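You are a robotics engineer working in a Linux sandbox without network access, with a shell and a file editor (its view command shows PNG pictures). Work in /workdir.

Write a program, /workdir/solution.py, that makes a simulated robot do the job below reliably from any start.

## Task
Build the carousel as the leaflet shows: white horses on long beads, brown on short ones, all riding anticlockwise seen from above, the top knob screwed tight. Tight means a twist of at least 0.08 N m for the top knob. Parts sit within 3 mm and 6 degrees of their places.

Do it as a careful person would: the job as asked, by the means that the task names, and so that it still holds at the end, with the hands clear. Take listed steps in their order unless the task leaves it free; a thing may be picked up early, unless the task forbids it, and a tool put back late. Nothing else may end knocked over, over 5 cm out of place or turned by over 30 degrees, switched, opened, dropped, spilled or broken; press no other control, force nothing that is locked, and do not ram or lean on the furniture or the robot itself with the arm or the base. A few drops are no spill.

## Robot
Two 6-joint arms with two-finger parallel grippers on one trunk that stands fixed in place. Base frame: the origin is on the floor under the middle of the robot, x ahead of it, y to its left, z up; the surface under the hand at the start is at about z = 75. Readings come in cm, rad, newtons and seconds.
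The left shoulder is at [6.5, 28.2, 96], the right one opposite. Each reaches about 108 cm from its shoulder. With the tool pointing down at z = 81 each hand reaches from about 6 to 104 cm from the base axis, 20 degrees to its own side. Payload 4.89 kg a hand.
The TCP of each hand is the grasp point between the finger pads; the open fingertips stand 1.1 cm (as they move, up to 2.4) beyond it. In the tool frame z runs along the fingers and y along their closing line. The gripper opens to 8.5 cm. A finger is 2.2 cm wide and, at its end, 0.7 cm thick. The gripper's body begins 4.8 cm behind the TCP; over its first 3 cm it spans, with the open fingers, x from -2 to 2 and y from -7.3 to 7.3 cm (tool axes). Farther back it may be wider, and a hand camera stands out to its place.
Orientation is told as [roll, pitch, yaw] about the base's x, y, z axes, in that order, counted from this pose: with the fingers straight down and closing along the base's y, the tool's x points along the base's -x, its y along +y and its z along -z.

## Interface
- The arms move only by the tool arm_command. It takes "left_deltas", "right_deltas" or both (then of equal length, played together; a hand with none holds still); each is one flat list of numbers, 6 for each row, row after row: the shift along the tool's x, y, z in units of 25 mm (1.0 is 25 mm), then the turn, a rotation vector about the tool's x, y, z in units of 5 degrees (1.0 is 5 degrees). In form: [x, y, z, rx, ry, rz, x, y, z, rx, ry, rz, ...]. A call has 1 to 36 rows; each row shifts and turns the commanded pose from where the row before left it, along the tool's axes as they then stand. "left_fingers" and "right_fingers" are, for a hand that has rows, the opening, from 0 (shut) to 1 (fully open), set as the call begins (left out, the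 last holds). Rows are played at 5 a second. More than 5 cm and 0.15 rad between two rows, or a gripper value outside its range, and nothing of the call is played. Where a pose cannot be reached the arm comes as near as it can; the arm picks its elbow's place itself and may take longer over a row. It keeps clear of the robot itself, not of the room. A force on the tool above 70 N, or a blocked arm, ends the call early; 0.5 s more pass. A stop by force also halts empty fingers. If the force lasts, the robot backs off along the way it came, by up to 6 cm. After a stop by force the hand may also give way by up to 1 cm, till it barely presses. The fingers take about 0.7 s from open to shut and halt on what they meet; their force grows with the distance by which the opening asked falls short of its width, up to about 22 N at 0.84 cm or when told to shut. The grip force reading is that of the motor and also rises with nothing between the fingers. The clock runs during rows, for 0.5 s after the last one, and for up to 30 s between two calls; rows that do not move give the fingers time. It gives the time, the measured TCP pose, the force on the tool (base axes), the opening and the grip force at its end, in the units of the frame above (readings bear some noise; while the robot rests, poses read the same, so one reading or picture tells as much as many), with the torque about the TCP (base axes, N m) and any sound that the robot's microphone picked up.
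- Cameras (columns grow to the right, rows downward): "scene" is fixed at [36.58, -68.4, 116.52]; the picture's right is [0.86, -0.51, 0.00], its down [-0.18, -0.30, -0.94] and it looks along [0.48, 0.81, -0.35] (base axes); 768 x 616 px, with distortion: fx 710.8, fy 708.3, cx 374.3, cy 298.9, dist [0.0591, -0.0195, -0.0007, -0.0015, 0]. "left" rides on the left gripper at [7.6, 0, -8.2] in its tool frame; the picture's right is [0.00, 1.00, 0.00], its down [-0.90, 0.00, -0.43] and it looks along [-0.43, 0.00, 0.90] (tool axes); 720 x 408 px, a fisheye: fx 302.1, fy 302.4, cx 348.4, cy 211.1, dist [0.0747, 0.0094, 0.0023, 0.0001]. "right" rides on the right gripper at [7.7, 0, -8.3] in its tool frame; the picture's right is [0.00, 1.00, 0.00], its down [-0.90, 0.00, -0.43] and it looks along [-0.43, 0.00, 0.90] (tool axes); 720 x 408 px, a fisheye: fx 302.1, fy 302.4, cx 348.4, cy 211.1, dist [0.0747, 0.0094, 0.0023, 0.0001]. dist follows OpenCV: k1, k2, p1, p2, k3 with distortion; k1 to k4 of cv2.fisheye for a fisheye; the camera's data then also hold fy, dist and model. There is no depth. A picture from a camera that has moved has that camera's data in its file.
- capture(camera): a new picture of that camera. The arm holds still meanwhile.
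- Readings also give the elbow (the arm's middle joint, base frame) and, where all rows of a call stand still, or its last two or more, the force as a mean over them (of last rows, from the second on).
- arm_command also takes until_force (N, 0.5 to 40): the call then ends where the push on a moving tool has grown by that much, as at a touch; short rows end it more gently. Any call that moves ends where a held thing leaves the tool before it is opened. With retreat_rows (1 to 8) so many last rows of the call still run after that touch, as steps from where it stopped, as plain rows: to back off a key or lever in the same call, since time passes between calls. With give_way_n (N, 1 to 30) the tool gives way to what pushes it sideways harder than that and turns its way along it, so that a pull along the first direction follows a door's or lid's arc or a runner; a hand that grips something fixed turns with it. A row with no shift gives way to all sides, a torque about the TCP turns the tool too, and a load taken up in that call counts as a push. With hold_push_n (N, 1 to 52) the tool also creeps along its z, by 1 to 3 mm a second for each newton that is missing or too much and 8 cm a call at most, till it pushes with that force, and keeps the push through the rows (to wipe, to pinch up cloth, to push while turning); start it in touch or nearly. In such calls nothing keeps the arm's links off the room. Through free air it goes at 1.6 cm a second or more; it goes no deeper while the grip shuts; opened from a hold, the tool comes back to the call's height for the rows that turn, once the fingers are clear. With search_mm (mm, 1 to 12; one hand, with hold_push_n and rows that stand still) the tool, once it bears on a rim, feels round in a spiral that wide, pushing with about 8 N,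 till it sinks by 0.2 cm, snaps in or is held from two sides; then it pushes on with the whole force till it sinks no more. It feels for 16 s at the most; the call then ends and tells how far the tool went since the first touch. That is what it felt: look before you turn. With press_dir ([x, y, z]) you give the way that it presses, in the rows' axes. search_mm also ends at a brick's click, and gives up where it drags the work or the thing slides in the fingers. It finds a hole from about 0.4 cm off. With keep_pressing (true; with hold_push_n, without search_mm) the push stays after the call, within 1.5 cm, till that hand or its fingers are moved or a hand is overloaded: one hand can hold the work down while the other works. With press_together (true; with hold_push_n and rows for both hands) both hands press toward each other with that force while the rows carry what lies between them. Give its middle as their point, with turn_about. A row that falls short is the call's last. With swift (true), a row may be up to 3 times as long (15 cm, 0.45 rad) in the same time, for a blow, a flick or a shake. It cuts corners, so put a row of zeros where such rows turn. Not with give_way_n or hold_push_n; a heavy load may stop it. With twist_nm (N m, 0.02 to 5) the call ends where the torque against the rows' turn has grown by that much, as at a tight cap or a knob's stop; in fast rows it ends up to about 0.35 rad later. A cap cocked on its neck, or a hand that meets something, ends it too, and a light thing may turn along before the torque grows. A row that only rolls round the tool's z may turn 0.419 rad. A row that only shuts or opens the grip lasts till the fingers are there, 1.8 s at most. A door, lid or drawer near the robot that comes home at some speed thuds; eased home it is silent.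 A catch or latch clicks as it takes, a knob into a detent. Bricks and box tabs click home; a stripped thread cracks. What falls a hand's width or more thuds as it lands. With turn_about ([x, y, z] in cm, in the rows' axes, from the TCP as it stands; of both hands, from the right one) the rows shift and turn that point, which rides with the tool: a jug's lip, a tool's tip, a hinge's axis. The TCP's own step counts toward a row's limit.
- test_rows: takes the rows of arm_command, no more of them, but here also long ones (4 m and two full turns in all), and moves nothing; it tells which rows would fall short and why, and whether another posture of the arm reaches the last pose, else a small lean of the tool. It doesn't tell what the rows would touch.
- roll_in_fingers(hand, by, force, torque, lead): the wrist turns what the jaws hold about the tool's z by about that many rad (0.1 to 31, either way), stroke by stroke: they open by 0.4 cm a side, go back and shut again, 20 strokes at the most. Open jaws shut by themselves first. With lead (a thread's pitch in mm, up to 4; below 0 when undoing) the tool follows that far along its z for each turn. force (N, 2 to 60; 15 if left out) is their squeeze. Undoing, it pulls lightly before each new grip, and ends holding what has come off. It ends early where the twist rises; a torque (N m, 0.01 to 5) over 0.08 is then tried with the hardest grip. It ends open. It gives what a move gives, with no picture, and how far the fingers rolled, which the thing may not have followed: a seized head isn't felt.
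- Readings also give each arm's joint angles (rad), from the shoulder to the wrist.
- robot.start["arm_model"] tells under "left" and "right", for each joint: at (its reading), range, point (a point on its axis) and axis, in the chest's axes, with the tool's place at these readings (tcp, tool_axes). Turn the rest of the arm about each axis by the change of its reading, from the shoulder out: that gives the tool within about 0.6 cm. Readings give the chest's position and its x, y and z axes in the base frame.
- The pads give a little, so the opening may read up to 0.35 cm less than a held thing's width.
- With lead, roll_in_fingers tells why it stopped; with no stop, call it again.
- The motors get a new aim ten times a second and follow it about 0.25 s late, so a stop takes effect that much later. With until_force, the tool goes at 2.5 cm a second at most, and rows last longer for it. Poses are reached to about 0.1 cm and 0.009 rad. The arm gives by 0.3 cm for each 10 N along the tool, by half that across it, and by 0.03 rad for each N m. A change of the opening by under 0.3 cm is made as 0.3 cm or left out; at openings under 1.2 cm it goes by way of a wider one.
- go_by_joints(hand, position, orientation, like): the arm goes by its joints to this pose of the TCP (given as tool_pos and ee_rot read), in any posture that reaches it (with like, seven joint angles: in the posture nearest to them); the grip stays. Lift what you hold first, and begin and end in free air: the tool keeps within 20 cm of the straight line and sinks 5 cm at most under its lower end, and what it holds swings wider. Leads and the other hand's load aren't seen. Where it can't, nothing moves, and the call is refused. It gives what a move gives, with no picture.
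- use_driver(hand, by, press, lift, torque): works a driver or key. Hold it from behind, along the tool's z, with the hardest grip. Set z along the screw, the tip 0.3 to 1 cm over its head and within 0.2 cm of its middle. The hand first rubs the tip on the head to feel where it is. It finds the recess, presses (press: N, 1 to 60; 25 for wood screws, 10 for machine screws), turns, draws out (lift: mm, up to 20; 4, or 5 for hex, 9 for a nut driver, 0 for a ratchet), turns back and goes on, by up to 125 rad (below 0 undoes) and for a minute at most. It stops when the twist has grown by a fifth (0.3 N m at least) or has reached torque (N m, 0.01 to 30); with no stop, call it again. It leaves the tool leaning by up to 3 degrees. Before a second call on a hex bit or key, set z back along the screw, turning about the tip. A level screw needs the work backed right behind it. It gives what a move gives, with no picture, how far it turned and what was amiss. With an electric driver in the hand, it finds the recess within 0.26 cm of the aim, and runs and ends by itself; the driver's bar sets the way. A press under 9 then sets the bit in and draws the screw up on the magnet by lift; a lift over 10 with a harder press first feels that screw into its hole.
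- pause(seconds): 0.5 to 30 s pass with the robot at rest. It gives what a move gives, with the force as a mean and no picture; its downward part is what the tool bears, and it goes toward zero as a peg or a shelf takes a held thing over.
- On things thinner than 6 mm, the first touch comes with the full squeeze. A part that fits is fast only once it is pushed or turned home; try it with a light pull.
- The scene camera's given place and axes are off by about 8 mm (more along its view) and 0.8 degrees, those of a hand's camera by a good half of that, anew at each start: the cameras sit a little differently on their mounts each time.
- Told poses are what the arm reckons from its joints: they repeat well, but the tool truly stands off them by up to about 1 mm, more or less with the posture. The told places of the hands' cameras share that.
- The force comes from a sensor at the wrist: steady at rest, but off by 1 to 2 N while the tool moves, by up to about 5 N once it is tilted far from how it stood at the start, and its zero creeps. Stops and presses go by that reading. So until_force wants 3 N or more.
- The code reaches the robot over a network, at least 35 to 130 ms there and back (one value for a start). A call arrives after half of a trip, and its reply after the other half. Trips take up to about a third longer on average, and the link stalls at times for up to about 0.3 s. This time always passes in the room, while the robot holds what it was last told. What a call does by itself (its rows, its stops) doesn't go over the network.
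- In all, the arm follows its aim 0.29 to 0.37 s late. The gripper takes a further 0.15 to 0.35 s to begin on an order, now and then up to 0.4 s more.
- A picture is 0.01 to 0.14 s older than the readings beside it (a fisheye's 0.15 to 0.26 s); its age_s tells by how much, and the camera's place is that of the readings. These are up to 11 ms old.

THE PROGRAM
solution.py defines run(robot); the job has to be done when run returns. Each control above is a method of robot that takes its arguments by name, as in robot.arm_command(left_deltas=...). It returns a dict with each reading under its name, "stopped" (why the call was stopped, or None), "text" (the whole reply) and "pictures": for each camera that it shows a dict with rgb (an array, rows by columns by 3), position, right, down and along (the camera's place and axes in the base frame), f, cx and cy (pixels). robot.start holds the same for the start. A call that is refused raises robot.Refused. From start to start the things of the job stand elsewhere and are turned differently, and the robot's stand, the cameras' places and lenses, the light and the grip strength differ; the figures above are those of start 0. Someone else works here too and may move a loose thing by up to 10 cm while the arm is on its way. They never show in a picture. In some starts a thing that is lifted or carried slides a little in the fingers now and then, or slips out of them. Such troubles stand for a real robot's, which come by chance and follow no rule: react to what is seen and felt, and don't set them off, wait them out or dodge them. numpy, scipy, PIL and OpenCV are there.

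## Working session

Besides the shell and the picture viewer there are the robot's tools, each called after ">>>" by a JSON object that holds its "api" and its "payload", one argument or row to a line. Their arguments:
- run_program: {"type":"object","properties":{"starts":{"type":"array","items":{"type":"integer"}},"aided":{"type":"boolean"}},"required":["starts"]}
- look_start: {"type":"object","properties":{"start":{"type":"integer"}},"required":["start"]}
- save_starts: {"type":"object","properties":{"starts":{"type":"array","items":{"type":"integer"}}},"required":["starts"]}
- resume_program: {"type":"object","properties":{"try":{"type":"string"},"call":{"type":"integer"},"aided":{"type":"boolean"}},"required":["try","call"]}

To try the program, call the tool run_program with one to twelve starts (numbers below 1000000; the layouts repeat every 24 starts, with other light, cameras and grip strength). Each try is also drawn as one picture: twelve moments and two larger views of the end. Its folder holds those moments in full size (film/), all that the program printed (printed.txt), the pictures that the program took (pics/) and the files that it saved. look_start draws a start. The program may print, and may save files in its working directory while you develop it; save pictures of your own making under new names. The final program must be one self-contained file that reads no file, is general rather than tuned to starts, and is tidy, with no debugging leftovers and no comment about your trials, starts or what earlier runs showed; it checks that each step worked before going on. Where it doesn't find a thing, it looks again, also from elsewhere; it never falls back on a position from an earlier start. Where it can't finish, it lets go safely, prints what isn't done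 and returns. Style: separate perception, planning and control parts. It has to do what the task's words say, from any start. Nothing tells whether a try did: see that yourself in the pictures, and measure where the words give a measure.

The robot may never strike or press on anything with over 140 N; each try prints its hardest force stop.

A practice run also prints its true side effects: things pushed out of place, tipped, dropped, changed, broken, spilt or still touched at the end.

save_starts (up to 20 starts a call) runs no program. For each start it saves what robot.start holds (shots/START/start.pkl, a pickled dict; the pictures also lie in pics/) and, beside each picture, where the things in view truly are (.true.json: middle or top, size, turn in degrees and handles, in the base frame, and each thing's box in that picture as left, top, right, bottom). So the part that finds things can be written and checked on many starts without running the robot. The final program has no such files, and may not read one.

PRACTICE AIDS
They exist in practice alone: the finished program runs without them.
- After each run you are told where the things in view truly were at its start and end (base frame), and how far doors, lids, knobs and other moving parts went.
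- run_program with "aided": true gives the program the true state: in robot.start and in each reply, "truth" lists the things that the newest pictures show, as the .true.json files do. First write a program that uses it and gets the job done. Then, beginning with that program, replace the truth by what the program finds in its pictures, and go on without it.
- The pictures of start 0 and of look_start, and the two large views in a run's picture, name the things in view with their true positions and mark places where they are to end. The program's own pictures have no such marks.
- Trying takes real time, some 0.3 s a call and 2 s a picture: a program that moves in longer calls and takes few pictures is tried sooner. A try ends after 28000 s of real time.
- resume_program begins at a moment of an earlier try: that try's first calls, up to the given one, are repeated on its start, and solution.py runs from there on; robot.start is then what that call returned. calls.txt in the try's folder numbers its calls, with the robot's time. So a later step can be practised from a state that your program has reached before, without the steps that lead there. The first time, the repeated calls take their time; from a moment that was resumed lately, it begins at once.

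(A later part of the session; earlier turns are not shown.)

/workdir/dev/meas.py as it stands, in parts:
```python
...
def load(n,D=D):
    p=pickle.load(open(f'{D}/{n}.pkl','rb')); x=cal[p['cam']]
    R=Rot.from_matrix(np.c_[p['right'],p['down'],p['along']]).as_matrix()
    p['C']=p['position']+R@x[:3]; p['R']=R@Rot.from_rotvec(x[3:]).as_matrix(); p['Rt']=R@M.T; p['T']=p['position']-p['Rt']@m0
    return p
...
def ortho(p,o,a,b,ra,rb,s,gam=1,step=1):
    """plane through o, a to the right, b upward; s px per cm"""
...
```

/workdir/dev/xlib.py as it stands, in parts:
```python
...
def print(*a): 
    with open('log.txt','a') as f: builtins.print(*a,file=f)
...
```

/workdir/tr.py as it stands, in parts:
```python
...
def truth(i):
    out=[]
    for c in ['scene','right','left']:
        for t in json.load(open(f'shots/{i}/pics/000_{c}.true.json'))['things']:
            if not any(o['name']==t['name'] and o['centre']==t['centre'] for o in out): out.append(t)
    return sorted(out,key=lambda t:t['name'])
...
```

View /workdir/v/a.png

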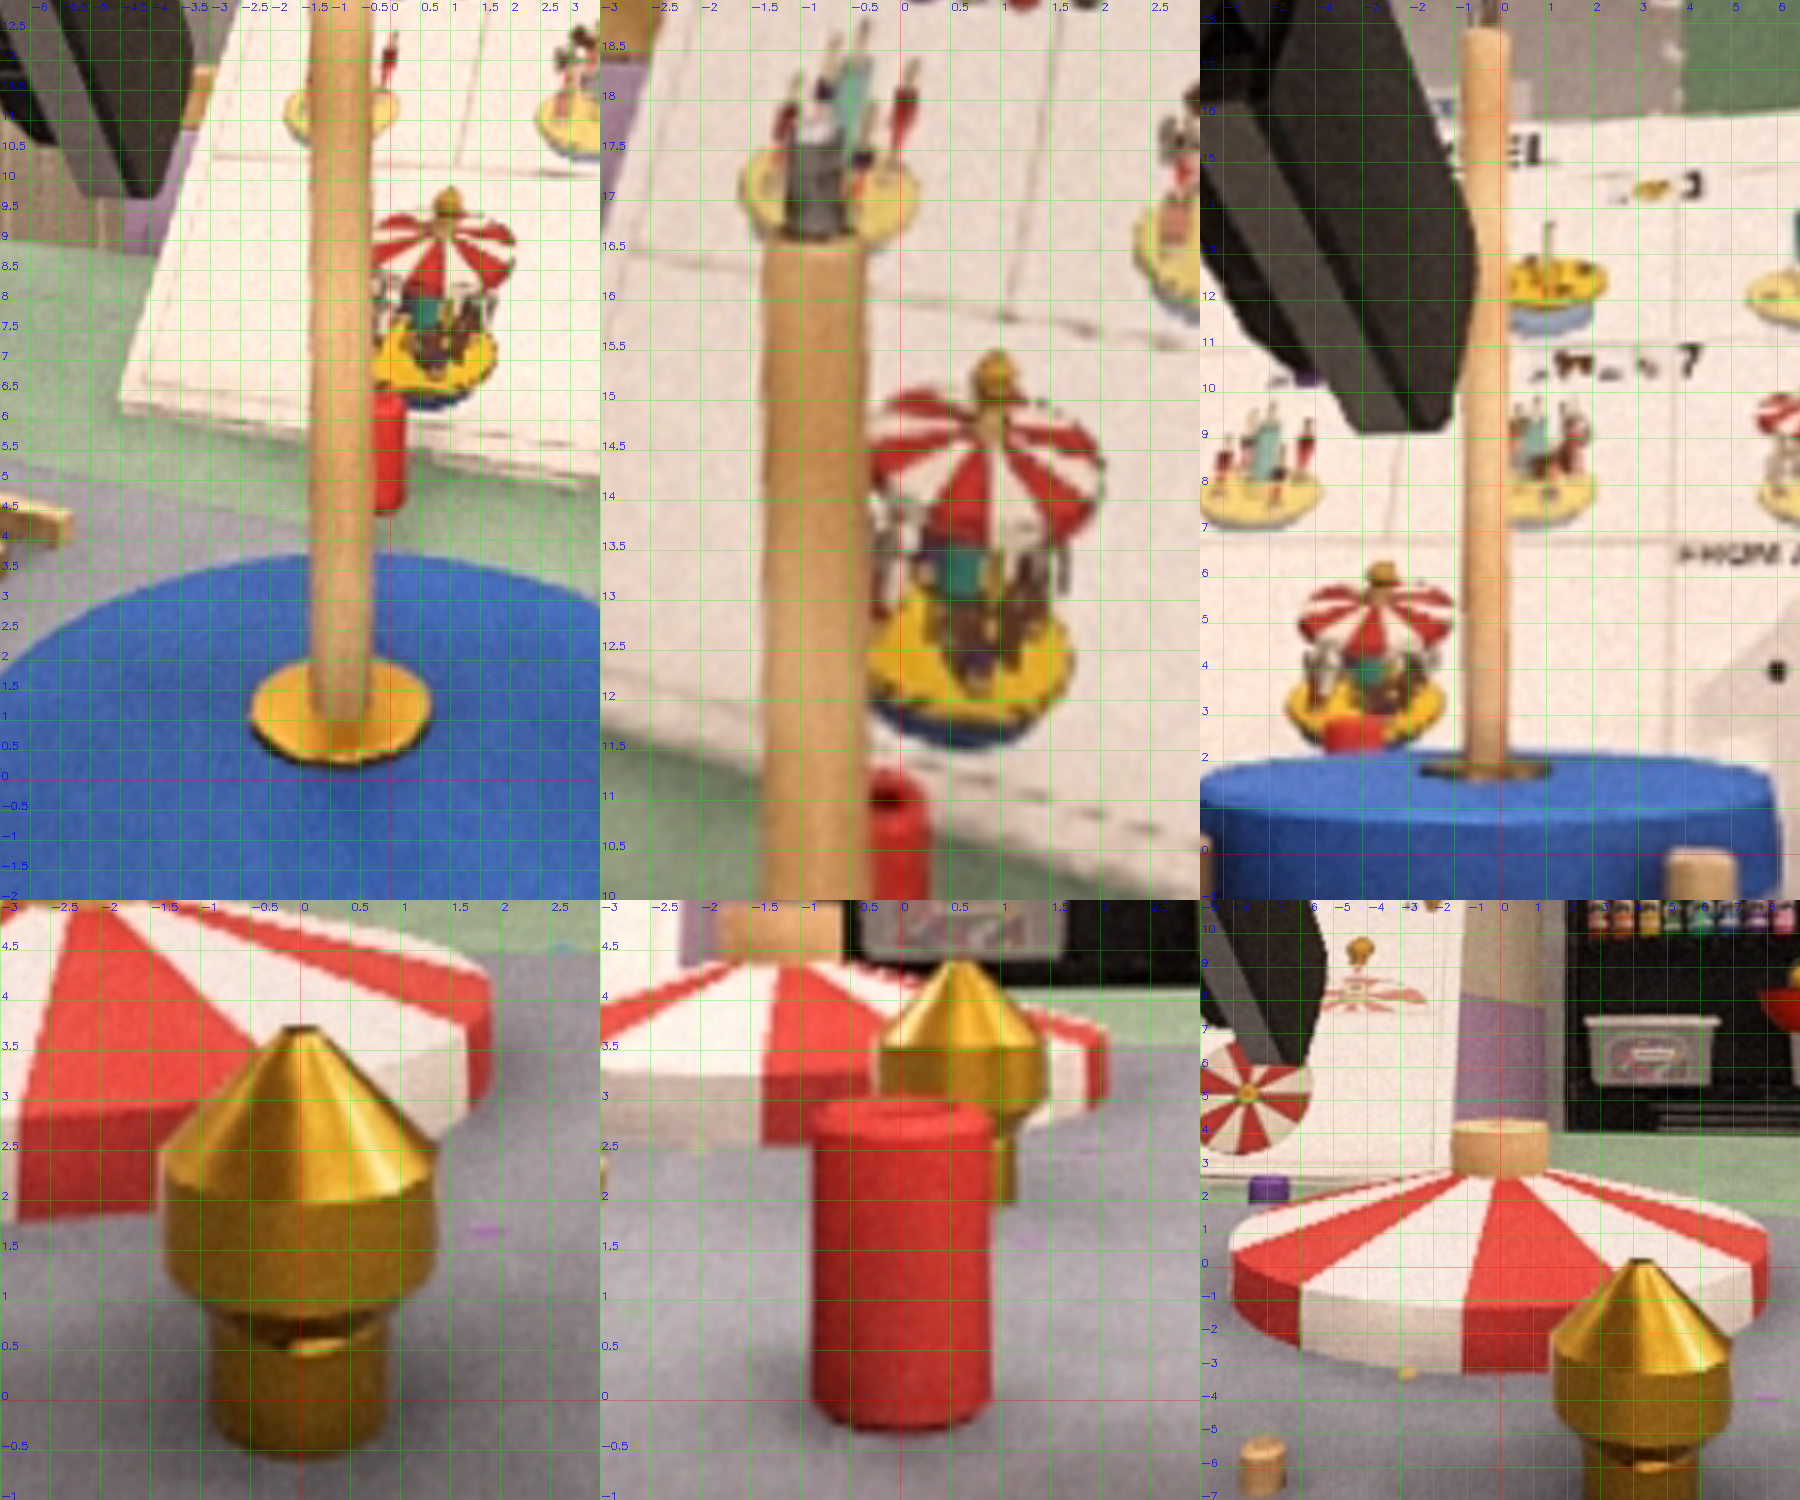

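```bash
cd /workdir; cat > dev/m1.py <<'E'
from meas import *
X=np.array([1.,0,0]);Y=np.array([0,1.,0])
a=ortho(load('L6'),[0,0,75.9],Y,X,(0,52),(56,108),17,1,2)
b=ortho(load('R6'),[0,0,75.9],Y,X,(-42,10),(56,108),17,1,2)
z=np.array([0,0,1.])
def side(k,o,ra,rb,s,step=.5,D=D,g=1):
    p=load(k,D); o=np.array(o,float); d=o-p['C']; a=np.cross(d,z); a/=np.linalg.norm(a)
    return ortho(p,o,a,z,ra,rb,s,g,step)
c=[side('S0',[85,4.55,75.9],(-2,2),(14,20),100),side('H0',[85,4.55,75.9],(-7,7),(-2,4),60,1),ortho(load('d0','runs/003_start0') if 0 else load('L4'),[74,0,77.7],Y,X,(12,37),(-3,3),30,1,1)]
c=[cv2.resize(c[0],(400,600)),np.vstack([cv2.resize(c[1],(1368,360*1368//840))[100:400],cv2.resize(c[2],(1368,300))])]
cv2.imwrite('v/a.png',np.vstack([np.hstack([b,a]),np.hstack(c)]))
E
python3 dev/m1.py
```

```text
(no output)
```

View /workdir/v/a.png

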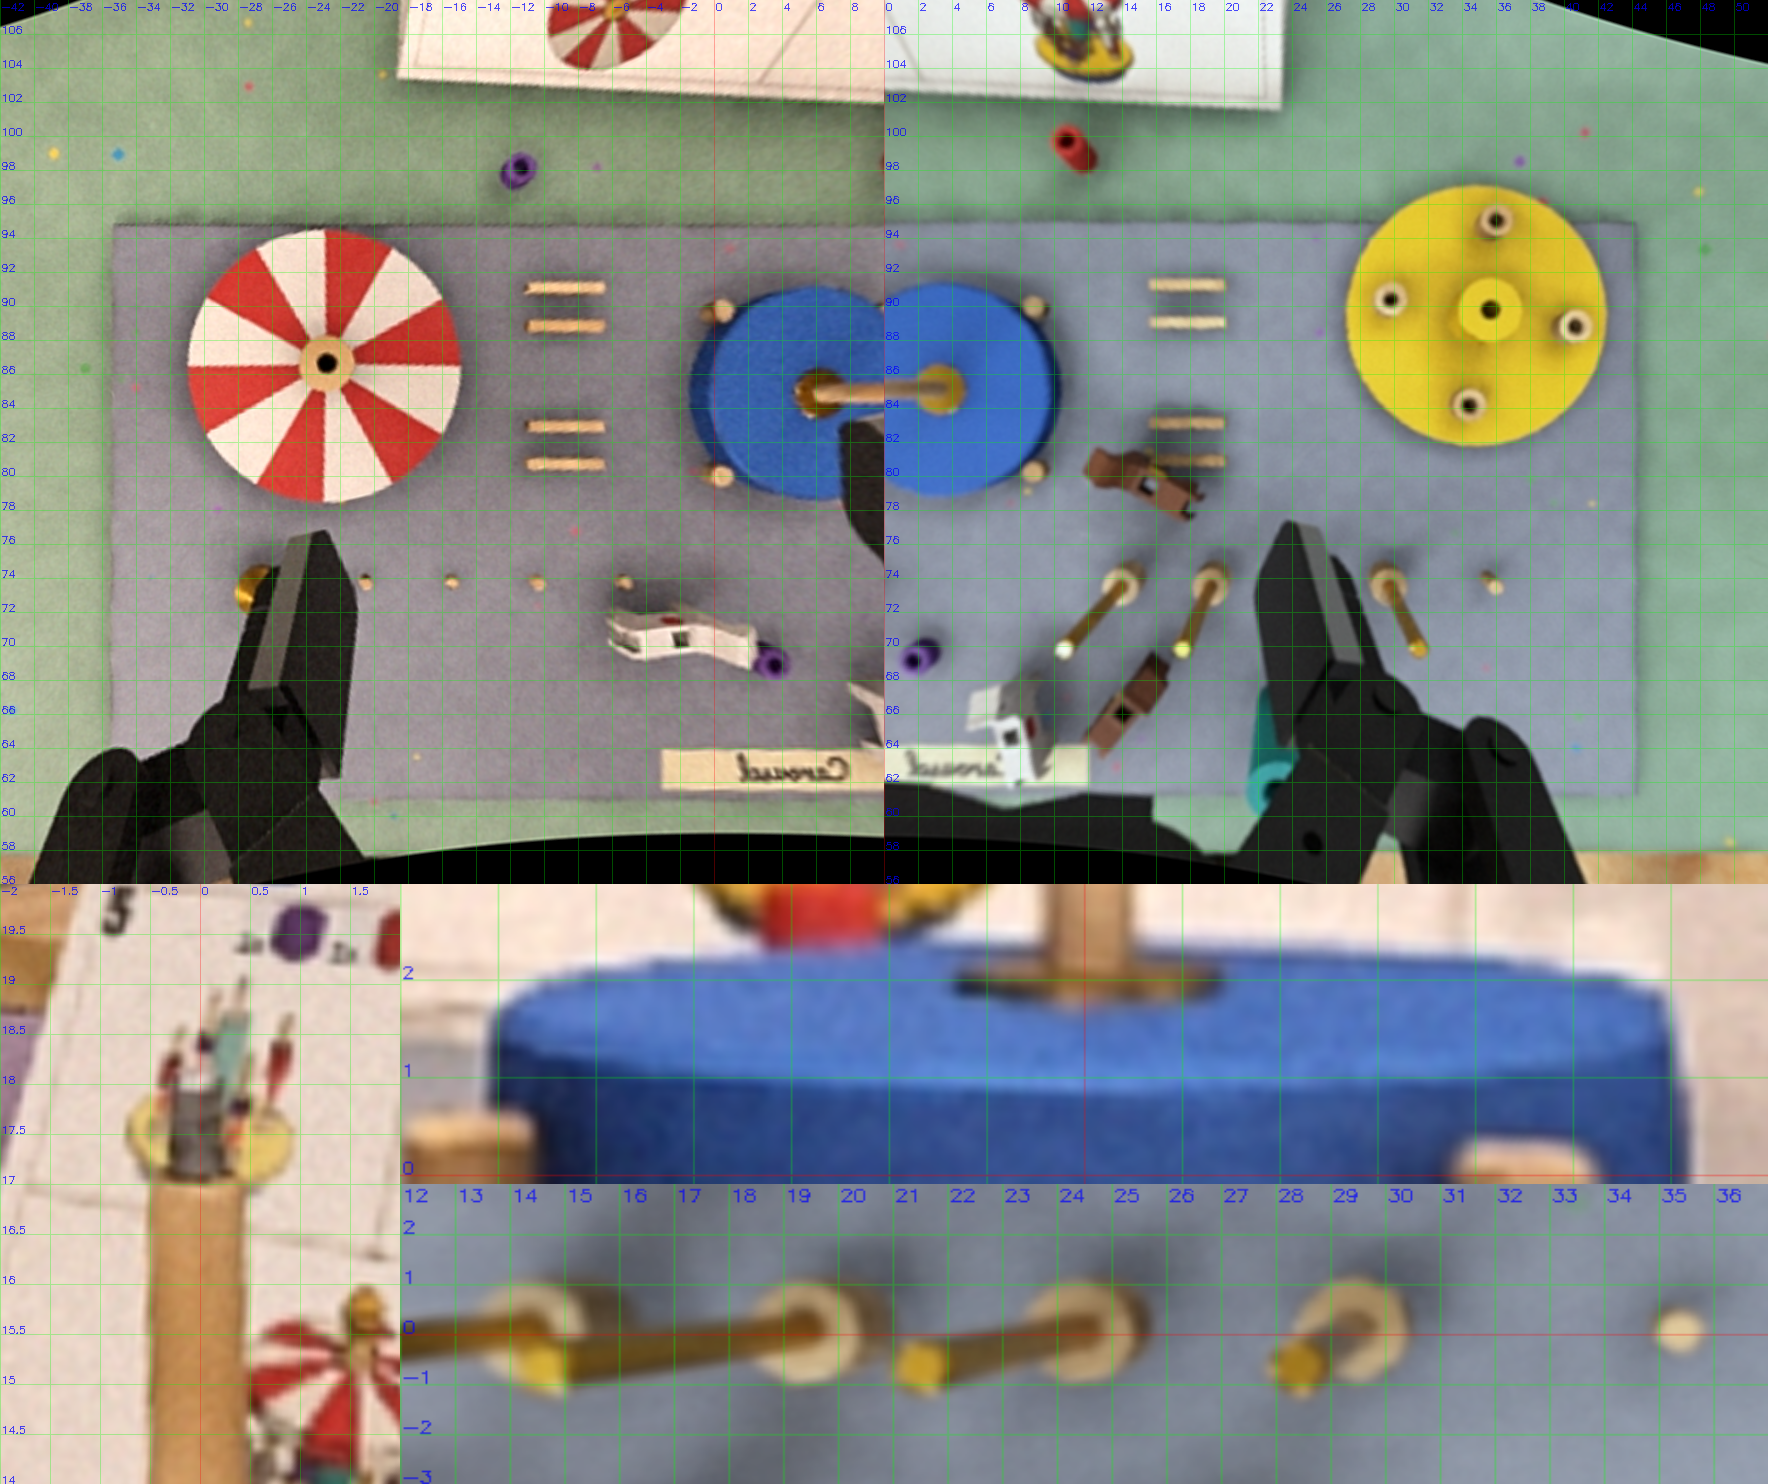

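```bash
cd /workdir; ls; ls dev runs v; cat dev/xlib.py; cat tr.py
```

```text
dev
pics
runs
shots
solution.py
start0
tr.py
v
dev:
c0.py
c1.py
cal004.pkl
cal005.pkl
e1.py
e2.py
e3.py
k0.py
m1.py
meas.py
mont.py
xlib.py

runs:
003_start0
004_start0
004_start11
004_start14
004_start20
004_start22
004_start7
005_start0

v:
a.png
all0.png
all1.png
b.png
leaf.png
parts.png
import numpy as np, time, os, pickle
from scipy.spatial.transform import Rotation as Rot
np.set_printoptions(precision=3,suppress=True,linewidth=170)
import builtins
def print(*a): 
    with open('log.txt','a') as f: builtins.print(*a,file=f)
R0=np.diag([-1.,1,-1])
def Rof(rpy): return Rot.from_euler('xyz',rpy).as_matrix()@R0
def ori(az=0,tilt=0,roll=0):
    """tool leaning by tilt towards azimuth az; roll 0: camera under, 180: camera on top"""
    return Rot.from_euler('ZYZ',[az,-tilt,roll],degrees=True).as_matrix()@R0
def ik(h,p,R):
    s=1 if h=='left' else -1
    C=np.array(p,float)-24.2*R[:,2]-[6,42*s,96]
    hd=np.arctan2(C[1],C[0])+s*np.arcsin(13.4/np.hypot(C[0],C[1]))
    u=np.array([np.cos(hd),np.sin(hd),0]);n=np.array([-u[1],u[0],0]);z=R[:,2]
    dl=np.arcsin(s*z@n); ph=np.arctan2(-z@u,-z[2])
    r=C@u-10*np.cos(ph); hh=C[2]+10*np.sin(ph); D=np.hypot(r,hh)
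    c=(D*D-42.5**2-39.2**2)/(2*42.5*39.2)
    q3=np.arccos(np.clip(c,-1,1)); q2=np.arctan2(r,hh)-np.arctan2(39.2*np.sin(q3),42.5+39.2*np.cos(q3))
    e=np.cos(ph)*u-np.array([0,0,np.sin(ph)]); x0=-e; y0=np.cross(z,x0)
    q6=-s*np.arctan2(R[:,0]@y0,R[:,0]@x0)
    return np.array([-s*hd,q2,q3,q2+q3-ph,dl+np.pi/2,q6]),81.7-D
class X:
    def __init__(s,robot):
        s.r=robot; s.last=robot.start; s.n=0; s.dt=0; s.t0=time.time()
    def pose(s,h): return np.array(s.last[h+'_tool_pos']),Rof(s.last[h+'_ee_rot'])
    def rows(s,h,p,R,step=4.5,turn=0.14,start=None):
        p0,Ra=start or s.pose(h); R=Ra if R is None else R
        rv=Rot.from_matrix(Ra.T@R).as_rotvec(); d=np.array(p,float)-p0
        n=max(1,int(np.ceil(max(np.linalg.norm(d)/step,np.linalg.norm(rv)/turn))))
        out=[]
        for i in range(n):
            Ri=Ra@Rot.from_rotvec(rv*i/n).as_matrix()
            out.append(np.r_[Ri.T@d/n/2.5,np.degrees(rv/n)/5])
        return out
    def cmd(s,h,rows,fingers=None,**k):
        for i in range(0,len(rows),36):
            a={h+'_deltas':[float(v) for r in rows[i:i+36] for v in r]}
            if fingers is not None: a[h+'_fingers']=fingers
            t=time.time()
            s.last=s.r.arm_command(**a,**k)
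            s.dt=time.time()-t
            if s.last['stopped']: break
        return s.last
    def both(s,a,b,**k):
        ra=s.rows('left',*a); rb=s.rows('right',*b); n=max(len(ra),len(rb))
        f=lambda r:[float(v) for x in r+[np.zeros(6)]*(n-len(r)) for v in x]
        t=time.time(); s.last=s.r.arm_command(left_deltas=f(ra),right_deltas=f(rb),**k); s.dt=time.time()-t
        s.show('left',str(a[0])); s.show('right',str(b[0]))
    def show(s,h,tag=''):
        L=s.last
        print(tag,h[0],'t',L['clock'],L[h+'_tool_pos'],L[h+'_ee_rot'],'F',L[h+'_force'],L[h+'_torque'],'w',L[h+'_grip_width'],L[h+'_finger_force'],L['stopped'],'%.1fs'%s.dt)
    def move(s,h,p,R=None,fingers=None,step=4.5,**k):
        if R is not None:
            q,m=ik(h,p,R)
            if m<0.1 or abs(q[5])>3.05: print('!! reach',q,m)
        s.cmd(h,s.rows(h,p,R,step),fingers,**k); s.show(h,str(np.round(p,2)))
        return s.last
    def grip(s,h,w):
        s.cmd(h,[np.zeros(6)],w/8.5); s.show(h,'grip %.2f'%w)
    def snap(s,cam,name,settle=True):
        if settle: s.last=s.r.pause(seconds=0.5)
        t=time.time()
        r=s.r.capture(camera=cam); p=r['pictures'][cam]
        d={k:v for k,v in p.items()}
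        d['cam']=cam
        d['tool']={h:(s.last[h+'_tool_pos'],s.last[h+'_ee_rot'],s.last[h+'_grip_width'],s.last[h+'_joint angles']) for h in('left','right')}
        d['truth']=r.get('truth'); d['dt']=time.time()-t
        pickle.dump(d,open(name+'.pkl','wb'))
        return r
import json,sys,pickle
def truth(i):
    out=[]
    for c in ['scene','right','left']:
        for t in json.load(open(f'shots/{i}/pics/000_{c}.true.json'))['things']:
            if not any(o['name']==t['name'] and o['centre']==t['centre'] for o in out): out.append(t)
    return sorted(out,key=lambda t:t['name'])
if __name__=='__main__':
  for i in range(24):
    d=pickle.load(open(f'shots/{i}/start.pkl','rb'))
    T=truth(i)
    print('==',i,len(T),d['left_tool_pos'],d['right_tool_pos'],d['chest position'],d['pictures']['scene']['position'])
    s=''
    for t in T:
        n=t['name'].split()
        n=n[1][:4] if n[1]!='bead' else n[0][0]+'b'
        s+=f" {n}({t['centre'][0]},{t['centre'][1]},{t['centre'][2]}"+(f",y{t['yaw']:.0f}" if n in('hors','cano') or t['tilt'] else '')+(f",T{t['tilt']}" if t['tilt'] else '')+')'
        ex=set(t)-{'name','centre','size','yaw','tilt','foot_top_z','box'}
        if ex: s+=str({k:t[k] for k in ex})
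    print(s)
```

```bash
cd /workdir; cat dev/c1.py; cat dev/meas.py; cat dev/mont.py; ls start0/pics shots/0 shots/0/pics
```

```text
import pickle,numpy as np,cv2,time,sys
from scipy.spatial.transform import Rotation as Rot
from scipy.optimize import least_squares
np.set_printoptions(precision=3,suppress=True,linewidth=170)
a=np.arcsin(.43)
M=np.array([[0,-np.cos(a),-np.sin(a)],[1,0,0],[0,-np.sin(a),np.cos(a)]])
m0=np.array([7.68,0,-8.29])
def rays(p,uv):
    x=(uv[:,0]-p['cx'])/p['f'];y=(uv[:,1]-p['cy'])/p['fy'];r=np.hypot(x,y)+1e-12;k=p['dist'];t=r.copy()
    for _ in range(8):
        t2=t*t; t-=(t*(1+t2*(k[0]+t2*(k[1]+t2*(k[2]+t2*k[3]))))-r)/(1+t2*(3*k[0]+t2*(5*k[1]+t2*(7*k[2]+t2*9*k[3]))))
    return np.c_[x/r*np.sin(t),y/r*np.sin(t),np.cos(t)]
def feats(p):
    g=cv2.cvtColor(p['rgb'],cv2.COLOR_RGB2GRAY)
    g=cv2.createCLAHE(2.0,(6,4)).apply(g)
    mask=np.full(g.shape,255,np.uint8); v,u=np.mgrid[:g.shape[0],:g.shape[1]]
    mask[np.hypot(u-p['cx'],v-p['cy'])>350]=0
    mask[(v>245)&(abs(u-p['cx'])>70)]=0; mask[v>370]=0
    k,d=cv2.SIFT_create(1500,contrastThreshold=0.02,enable_precise_upscale=True).detectAndCompute(g,mask)
    d=np.sqrt(d/d.sum(1,keepdims=True))
    return rays(p,np.array([x.pt for x in k])),d
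def run(D,h,idx=range(7),mode='cam'):
    s=D[-6:]
    P=[pickle.load(open(f'{D}/{h[0].upper()}{i}.pkl','rb')) for i in idx]
    F=[feats(p) for p in P]
    R=np.array([np.c_[p['right'],p['down'],p['along']] for p in P]); R=Rot.from_matrix(R).as_matrix(); C=np.array([p['position'] for p in P])
    if mode=='tool': C=np.array([p['tool'][h][0]+r@M.T@m0 for p,r in zip(P,R)])
    I=[];J=[];A=[];B=[]
    for i in range(len(P)):
        for j in range(i):
            S=F[i][1]@F[j][1].T; b=S.argmax(1); s1=S[np.arange(len(b)),b]; mut=S.argmax(0)[b]==np.arange(len(b)); S[np.arange(len(b)),b]=0
            ok=mut&((1-s1)<0.7*(1-S.max(1)))
            I+=[i]*ok.sum();J+=[j]*ok.sum();A.append(F[i][0][ok]);B.append(F[j][0][b[ok]])
    I=np.array(I);J=np.array(J);A=np.vstack(A);B=np.vstack(B)
    def res(x):
        Rr=R@Rot.from_rotvec(x[3:6]).as_matrix(); Cc=C+R@x[:3]
        a=np.einsum('nij,nj->ni',Rr[I],A);b=np.einsum('nij,nj->ni',Rr[J],B);t=Cc[J]-Cc[I]
        na=np.cross(t,a);nb=np.cross(t,b)
        return 302*(na*b).sum(1)/np.sqrt((na**2).sum(1)+(nb**2).sum(1))
    x=np.zeros(6)
    for sc,cut in((3,15),(1,4),(.4,2)):
        ok=abs(res(x))<cut
        o=least_squares(lambda x:res(x)[ok],x,loss='cauchy',f_scale=sc,x_scale=[1,1,1,.02,.02,.02]);x=o.x
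    cov=np.linalg.inv(o.jac.T@o.jac)*.4**2
    print(s,h,mode,len(P),'n',len(I),ok.sum(),'med %.3f'%np.median(abs(res(x)[ok])),M@x[:3],np.degrees(x[3:]),'sd',np.sqrt(np.diag(cov))[:3])
    return x
if __name__=='__main__':
  out={}
  for s in (0,7,11,14,20,22):
    for h in('left','right'):
        out[s,h]=run(f'runs/004_start{s}',h)
        if s<12: run(s,h,mode='tool'); run(s,h,[0,1,2,6])
  pickle.dump(out,open('dev/cal004.pkl','wb'))
import sys; sys.path.insert(0,'/workdir/dev')
from c1 import *
D='runs/005_start0'
import os
if not os.path.exists('dev/cal005.pkl'):
    cal={}
    for h in('left','right'):
        cal[h]=run(D,h); run(D,h,mode='tool'); run(D,h,[0,1,2,6])
    pickle.dump(cal,open('dev/cal005.pkl','wb'))
cal=pickle.load(open('dev/cal005.pkl','rb'))
def load(n,D=D):
    p=pickle.load(open(f'{D}/{n}.pkl','rb')); x=cal[p['cam']]
    R=Rot.from_matrix(np.c_[p['right'],p['down'],p['along']]).as_matrix()
    p['C']=p['position']+R@x[:3]; p['R']=R@Rot.from_rotvec(x[3:]).as_matrix(); p['Rt']=R@M.T; p['T']=p['position']-p['Rt']@m0
    return p
def proj(p,X):
    c=(X-p['C'])@p['R']; r=np.hypot(c[...,0],c[...,1])+1e-12; t=np.arctan2(r,c[...,2]); k=p['dist']; t2=t*t
    s=t*(1+t2*(k[0]+t2*(k[1]+t2*(k[2]+t2*k[3]))))/r
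    return np.stack([p['cx']+p['f']*c[...,0]*s,p['cy']+p['fy']*c[...,1]*s],-1)
def ortho(p,o,a,b,ra,rb,s,gam=1,step=1):
    """plane through o, a to the right, b upward; s px per cm"""
    A,B=np.meshgrid(np.arange(ra[0],ra[1],1/s),np.arange(rb[1],rb[0],-1/s))
    uv=proj(p,np.array(o)+A[...,None]*np.array(a)+B[...,None]*np.array(b)).astype(np.float32)
    im=cv2.remap(p['rgb'][:,:,::-1],uv[...,0],uv[...,1],cv2.INTER_CUBIC); im=(255*(im/255.)**gam).astype(np.uint8); g=im.copy()
    for i in np.arange(np.ceil(ra[0]),ra[1],step):
        u=int(round((i-ra[0])*s)); cv2.line(g,(u,0),(u,9999),(0,255,0) if i else (0,0,255),1); cv2.putText(im,'%g'%i,(u+1,10),0,.35,(255,0,0),1)
    for i in np.arange(np.ceil(rb[0]),rb[1],step):
        v=int(round((rb[1]-i)*s)); cv2.line(g,(0,v),(9999,v),(0,255,0) if i else (0,0,255),1); cv2.putText(im,'%g'%i,(1,v-1),0,.35,(255,0,0),1)
    return cv2.addWeighted(im,.7,g,.3,0)
import sys,pickle,numpy as np,cv2
d,cols,sc=sys.argv[1],int(sys.argv[2]),float(sys.argv[3]); ims=[]
for n in sys.argv[4:]:
    fl=n.endswith('~'); n=n.rstrip('~')
    im=pickle.load(open(f'{d}/{n}.pkl','rb'))['rgb'][:,:,::-1]
    ims.append(cv2.resize(im[::-1,::-1] if fl else im,(int(720*sc),int(408*sc)),interpolation=cv2.INTER_CUBIC))
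while len(ims)%cols: ims.append(ims[0]*0)
cv2.imwrite('/workdir/v/a.png',np.vstack([np.hstack(ims[i:i+cols]) for i in range(0,len(ims),cols)]))
shots/0:
pics
start.pkl

shots/0/pics:
000_left.json
000_left.png
000_left.true.json
000_right.json
000_right.png
000_right.true.json
000_scene.json
000_scene.png
000_scene.true.json

start0/pics:
000_left.json
000_left.png
000_right.json
000_right.png
000_scene.json
000_scene.png
```

View /workdir/start0/pics/000_scene.png

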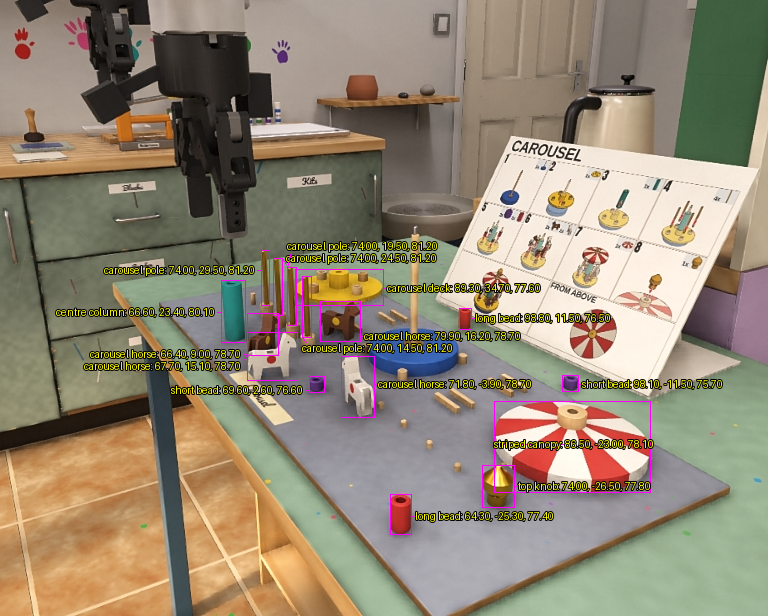

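```bash
cd /workdir; python dev/mont.py runs/005_start0 2 1 L0 L1 L2 R0 R1 R2; python -c "
from tr import *
for t in truth(0): print(t)
"; ls runs/005_start0 runs/003_start0
```

```text
{'name': 'carousel deck', 'centre': [89.3, 34.7, 77.6], 'size': [15.0, 15.0, 3.4], 'yaw': 143.0, 'tilt': 0, 'foot_top_z': [75.9, 79.3], 'box': [295, 269, 383, 305]}
{'name': 'carousel horse', 'centre': [71.8, -3.9, 78.7], 'size': [6.1, 1.5, 5.6], 'yaw': 84.0, 'tilt': 0, 'foot_top_z': [75.9, 81.5], 'box': [341, 356, 374, 417]}
{'name': 'carousel horse', 'centre': [79.9, 16.2, 78.7], 'size': [6.1, 1.5, 5.6], 'yaw': -61.0, 'tilt': 0, 'foot_top_z': [75.9, 81.5], 'box': [320, 301, 360, 341]}
{'name': 'carousel horse', 'centre': [66.4, 9.0, 78.7], 'size': [6.1, 1.5, 5.6], 'yaw': -15.0, 'tilt': 0, 'foot_top_z': [75.9, 81.5], 'box': [247, 332, 297, 380]}
{'name': 'carousel horse', 'centre': [67.7, 15.1, 78.7], 'size': [6.1, 1.5, 5.6], 'yaw': 40.0, 'tilt': 0, 'foot_top_z': [75.9, 81.5], 'box': [247, 313, 278, 355]}
{'name': 'carousel pole', 'centre': [74.0, 29.5, 81.2], 'size': [0.8, 0.8, 10.6], 'yaw': -90.0, 'tilt': 0, 'foot_top_z': [75.9, 86.5], 'box': [261, 250, 269, 305]}
{'name': 'carousel pole', 'centre': [74.0, 24.5, 81.2], 'size': [0.8, 0.8, 10.6], 'yaw': -90.0, 'tilt': 0, 'foot_top_z': [75.9, 86.5], 'box': [273, 258, 282, 315]}
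{'name': 'carousel pole', 'centre': [74.0, 19.5, 81.2], 'size': [0.8, 0.8, 10.6], 'yaw': -90.0, 'tilt': 0, 'foot_top_z': [75.9, 86.5], 'box': [287, 267, 296, 325]}
{'name': 'carousel pole', 'centre': [74.0, 14.5, 81.2], 'size': [0.8, 0.8, 10.6], 'yaw': -90.0, 'tilt': 0, 'foot_top_z': [75.9, 86.5], 'box': [302, 276, 311, 337]}
{'name': 'centre column', 'centre': [66.6, 23.4, 80.1], 'size': [2.8, 2.8, 8.4], 'yaw': -167.0, 'tilt': 0, 'foot_top_z': [75.9, 84.3], 'box': [221, 280, 245, 342]}
{'name': 'long bead', 'centre': [98.8, 11.5, 76.5], 'size': [1.8, 1.8, 3.0], 'yaw': 108.0, 'tilt': 0, 'foot_top_z': [75.0, 78.0], 'box': [459, 308, 471, 329]}
{'name': 'long bead', 'centre': [64.3, -25.3, 77.4], 'size': [1.8, 1.8, 3.0], 'yaw': 178.0, 'tilt': 0, 'foot_top_z': [75.9, 78.9], 'box': [390, 494, 411, 534]}
{'name': 'short bead', 'centre': [98.1, -11.5, 75.7], 'size': [1.8, 1.8, 1.4], 'yaw': -91.0, 'tilt': 0, 'foot_top_z': [75.0, 76.4], 'box': [562, 375, 578, 391]}
{'name': 'short bead', 'centre': [69.6, 2.6, 76.6], 'size': [1.8, 1.8, 1.4], 'yaw': -30.0, 'tilt': 0, 'foot_top_z': [75.9, 77.3], 'box': [309, 376, 324, 392]}
{'name': 'striped canopy', 'centre': [86.5, -23.0, 78.1], 'size': [15.4, 15.4, 4.4], 'yaw': -90.0, 'tilt': 0, 'foot_top_z': [75.9, 80.2], 'box': [494, 401, 650, 492]}
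{'name': 'top knob', 'centre': [74.0, -26.5, 77.8], 'size': [2.8, 2.8, 3.8], 'yaw': -90.0, 'tilt': 0, 'foot_top_z': [75.9, 79.7], 'box': [482, 465, 514, 507]}
runs/003_start0:
a0.pkl
b0.pkl
c0.pkl
calls.txt
d0.pkl
film
film.png
h0.pkl
k0.pkl
leaf0.pkl
leaf1.pkl
leaf2.pkl
leaf3.pkl
leaf4.pkl
leaf5.pkl
p0.pkl
pics
printed.txt
solution.py

runs/005_start0:
B0.pkl
G0.pkl
G1.pkl
G2.pkl
G3.pkl
G4.pkl
G5.pkl
G6.pkl
G7.pkl
G8.pkl
H0.pkl
H1.pkl
H2.pkl
H3.pkl
H4.pkl
K0.pkl
L0.pkl
L1.pkl
L2.pkl
L3.pkl
L4.pkl
L5.pkl
L6.pkl
R0.pkl
R1.pkl
R2.pkl
R3.pkl
R4.pkl
R5.pkl
R6.pkl
S0.pkl
S1.pkl
calls.txt
film
film.png
log.txt
pics
printed.txt
solution.py
```

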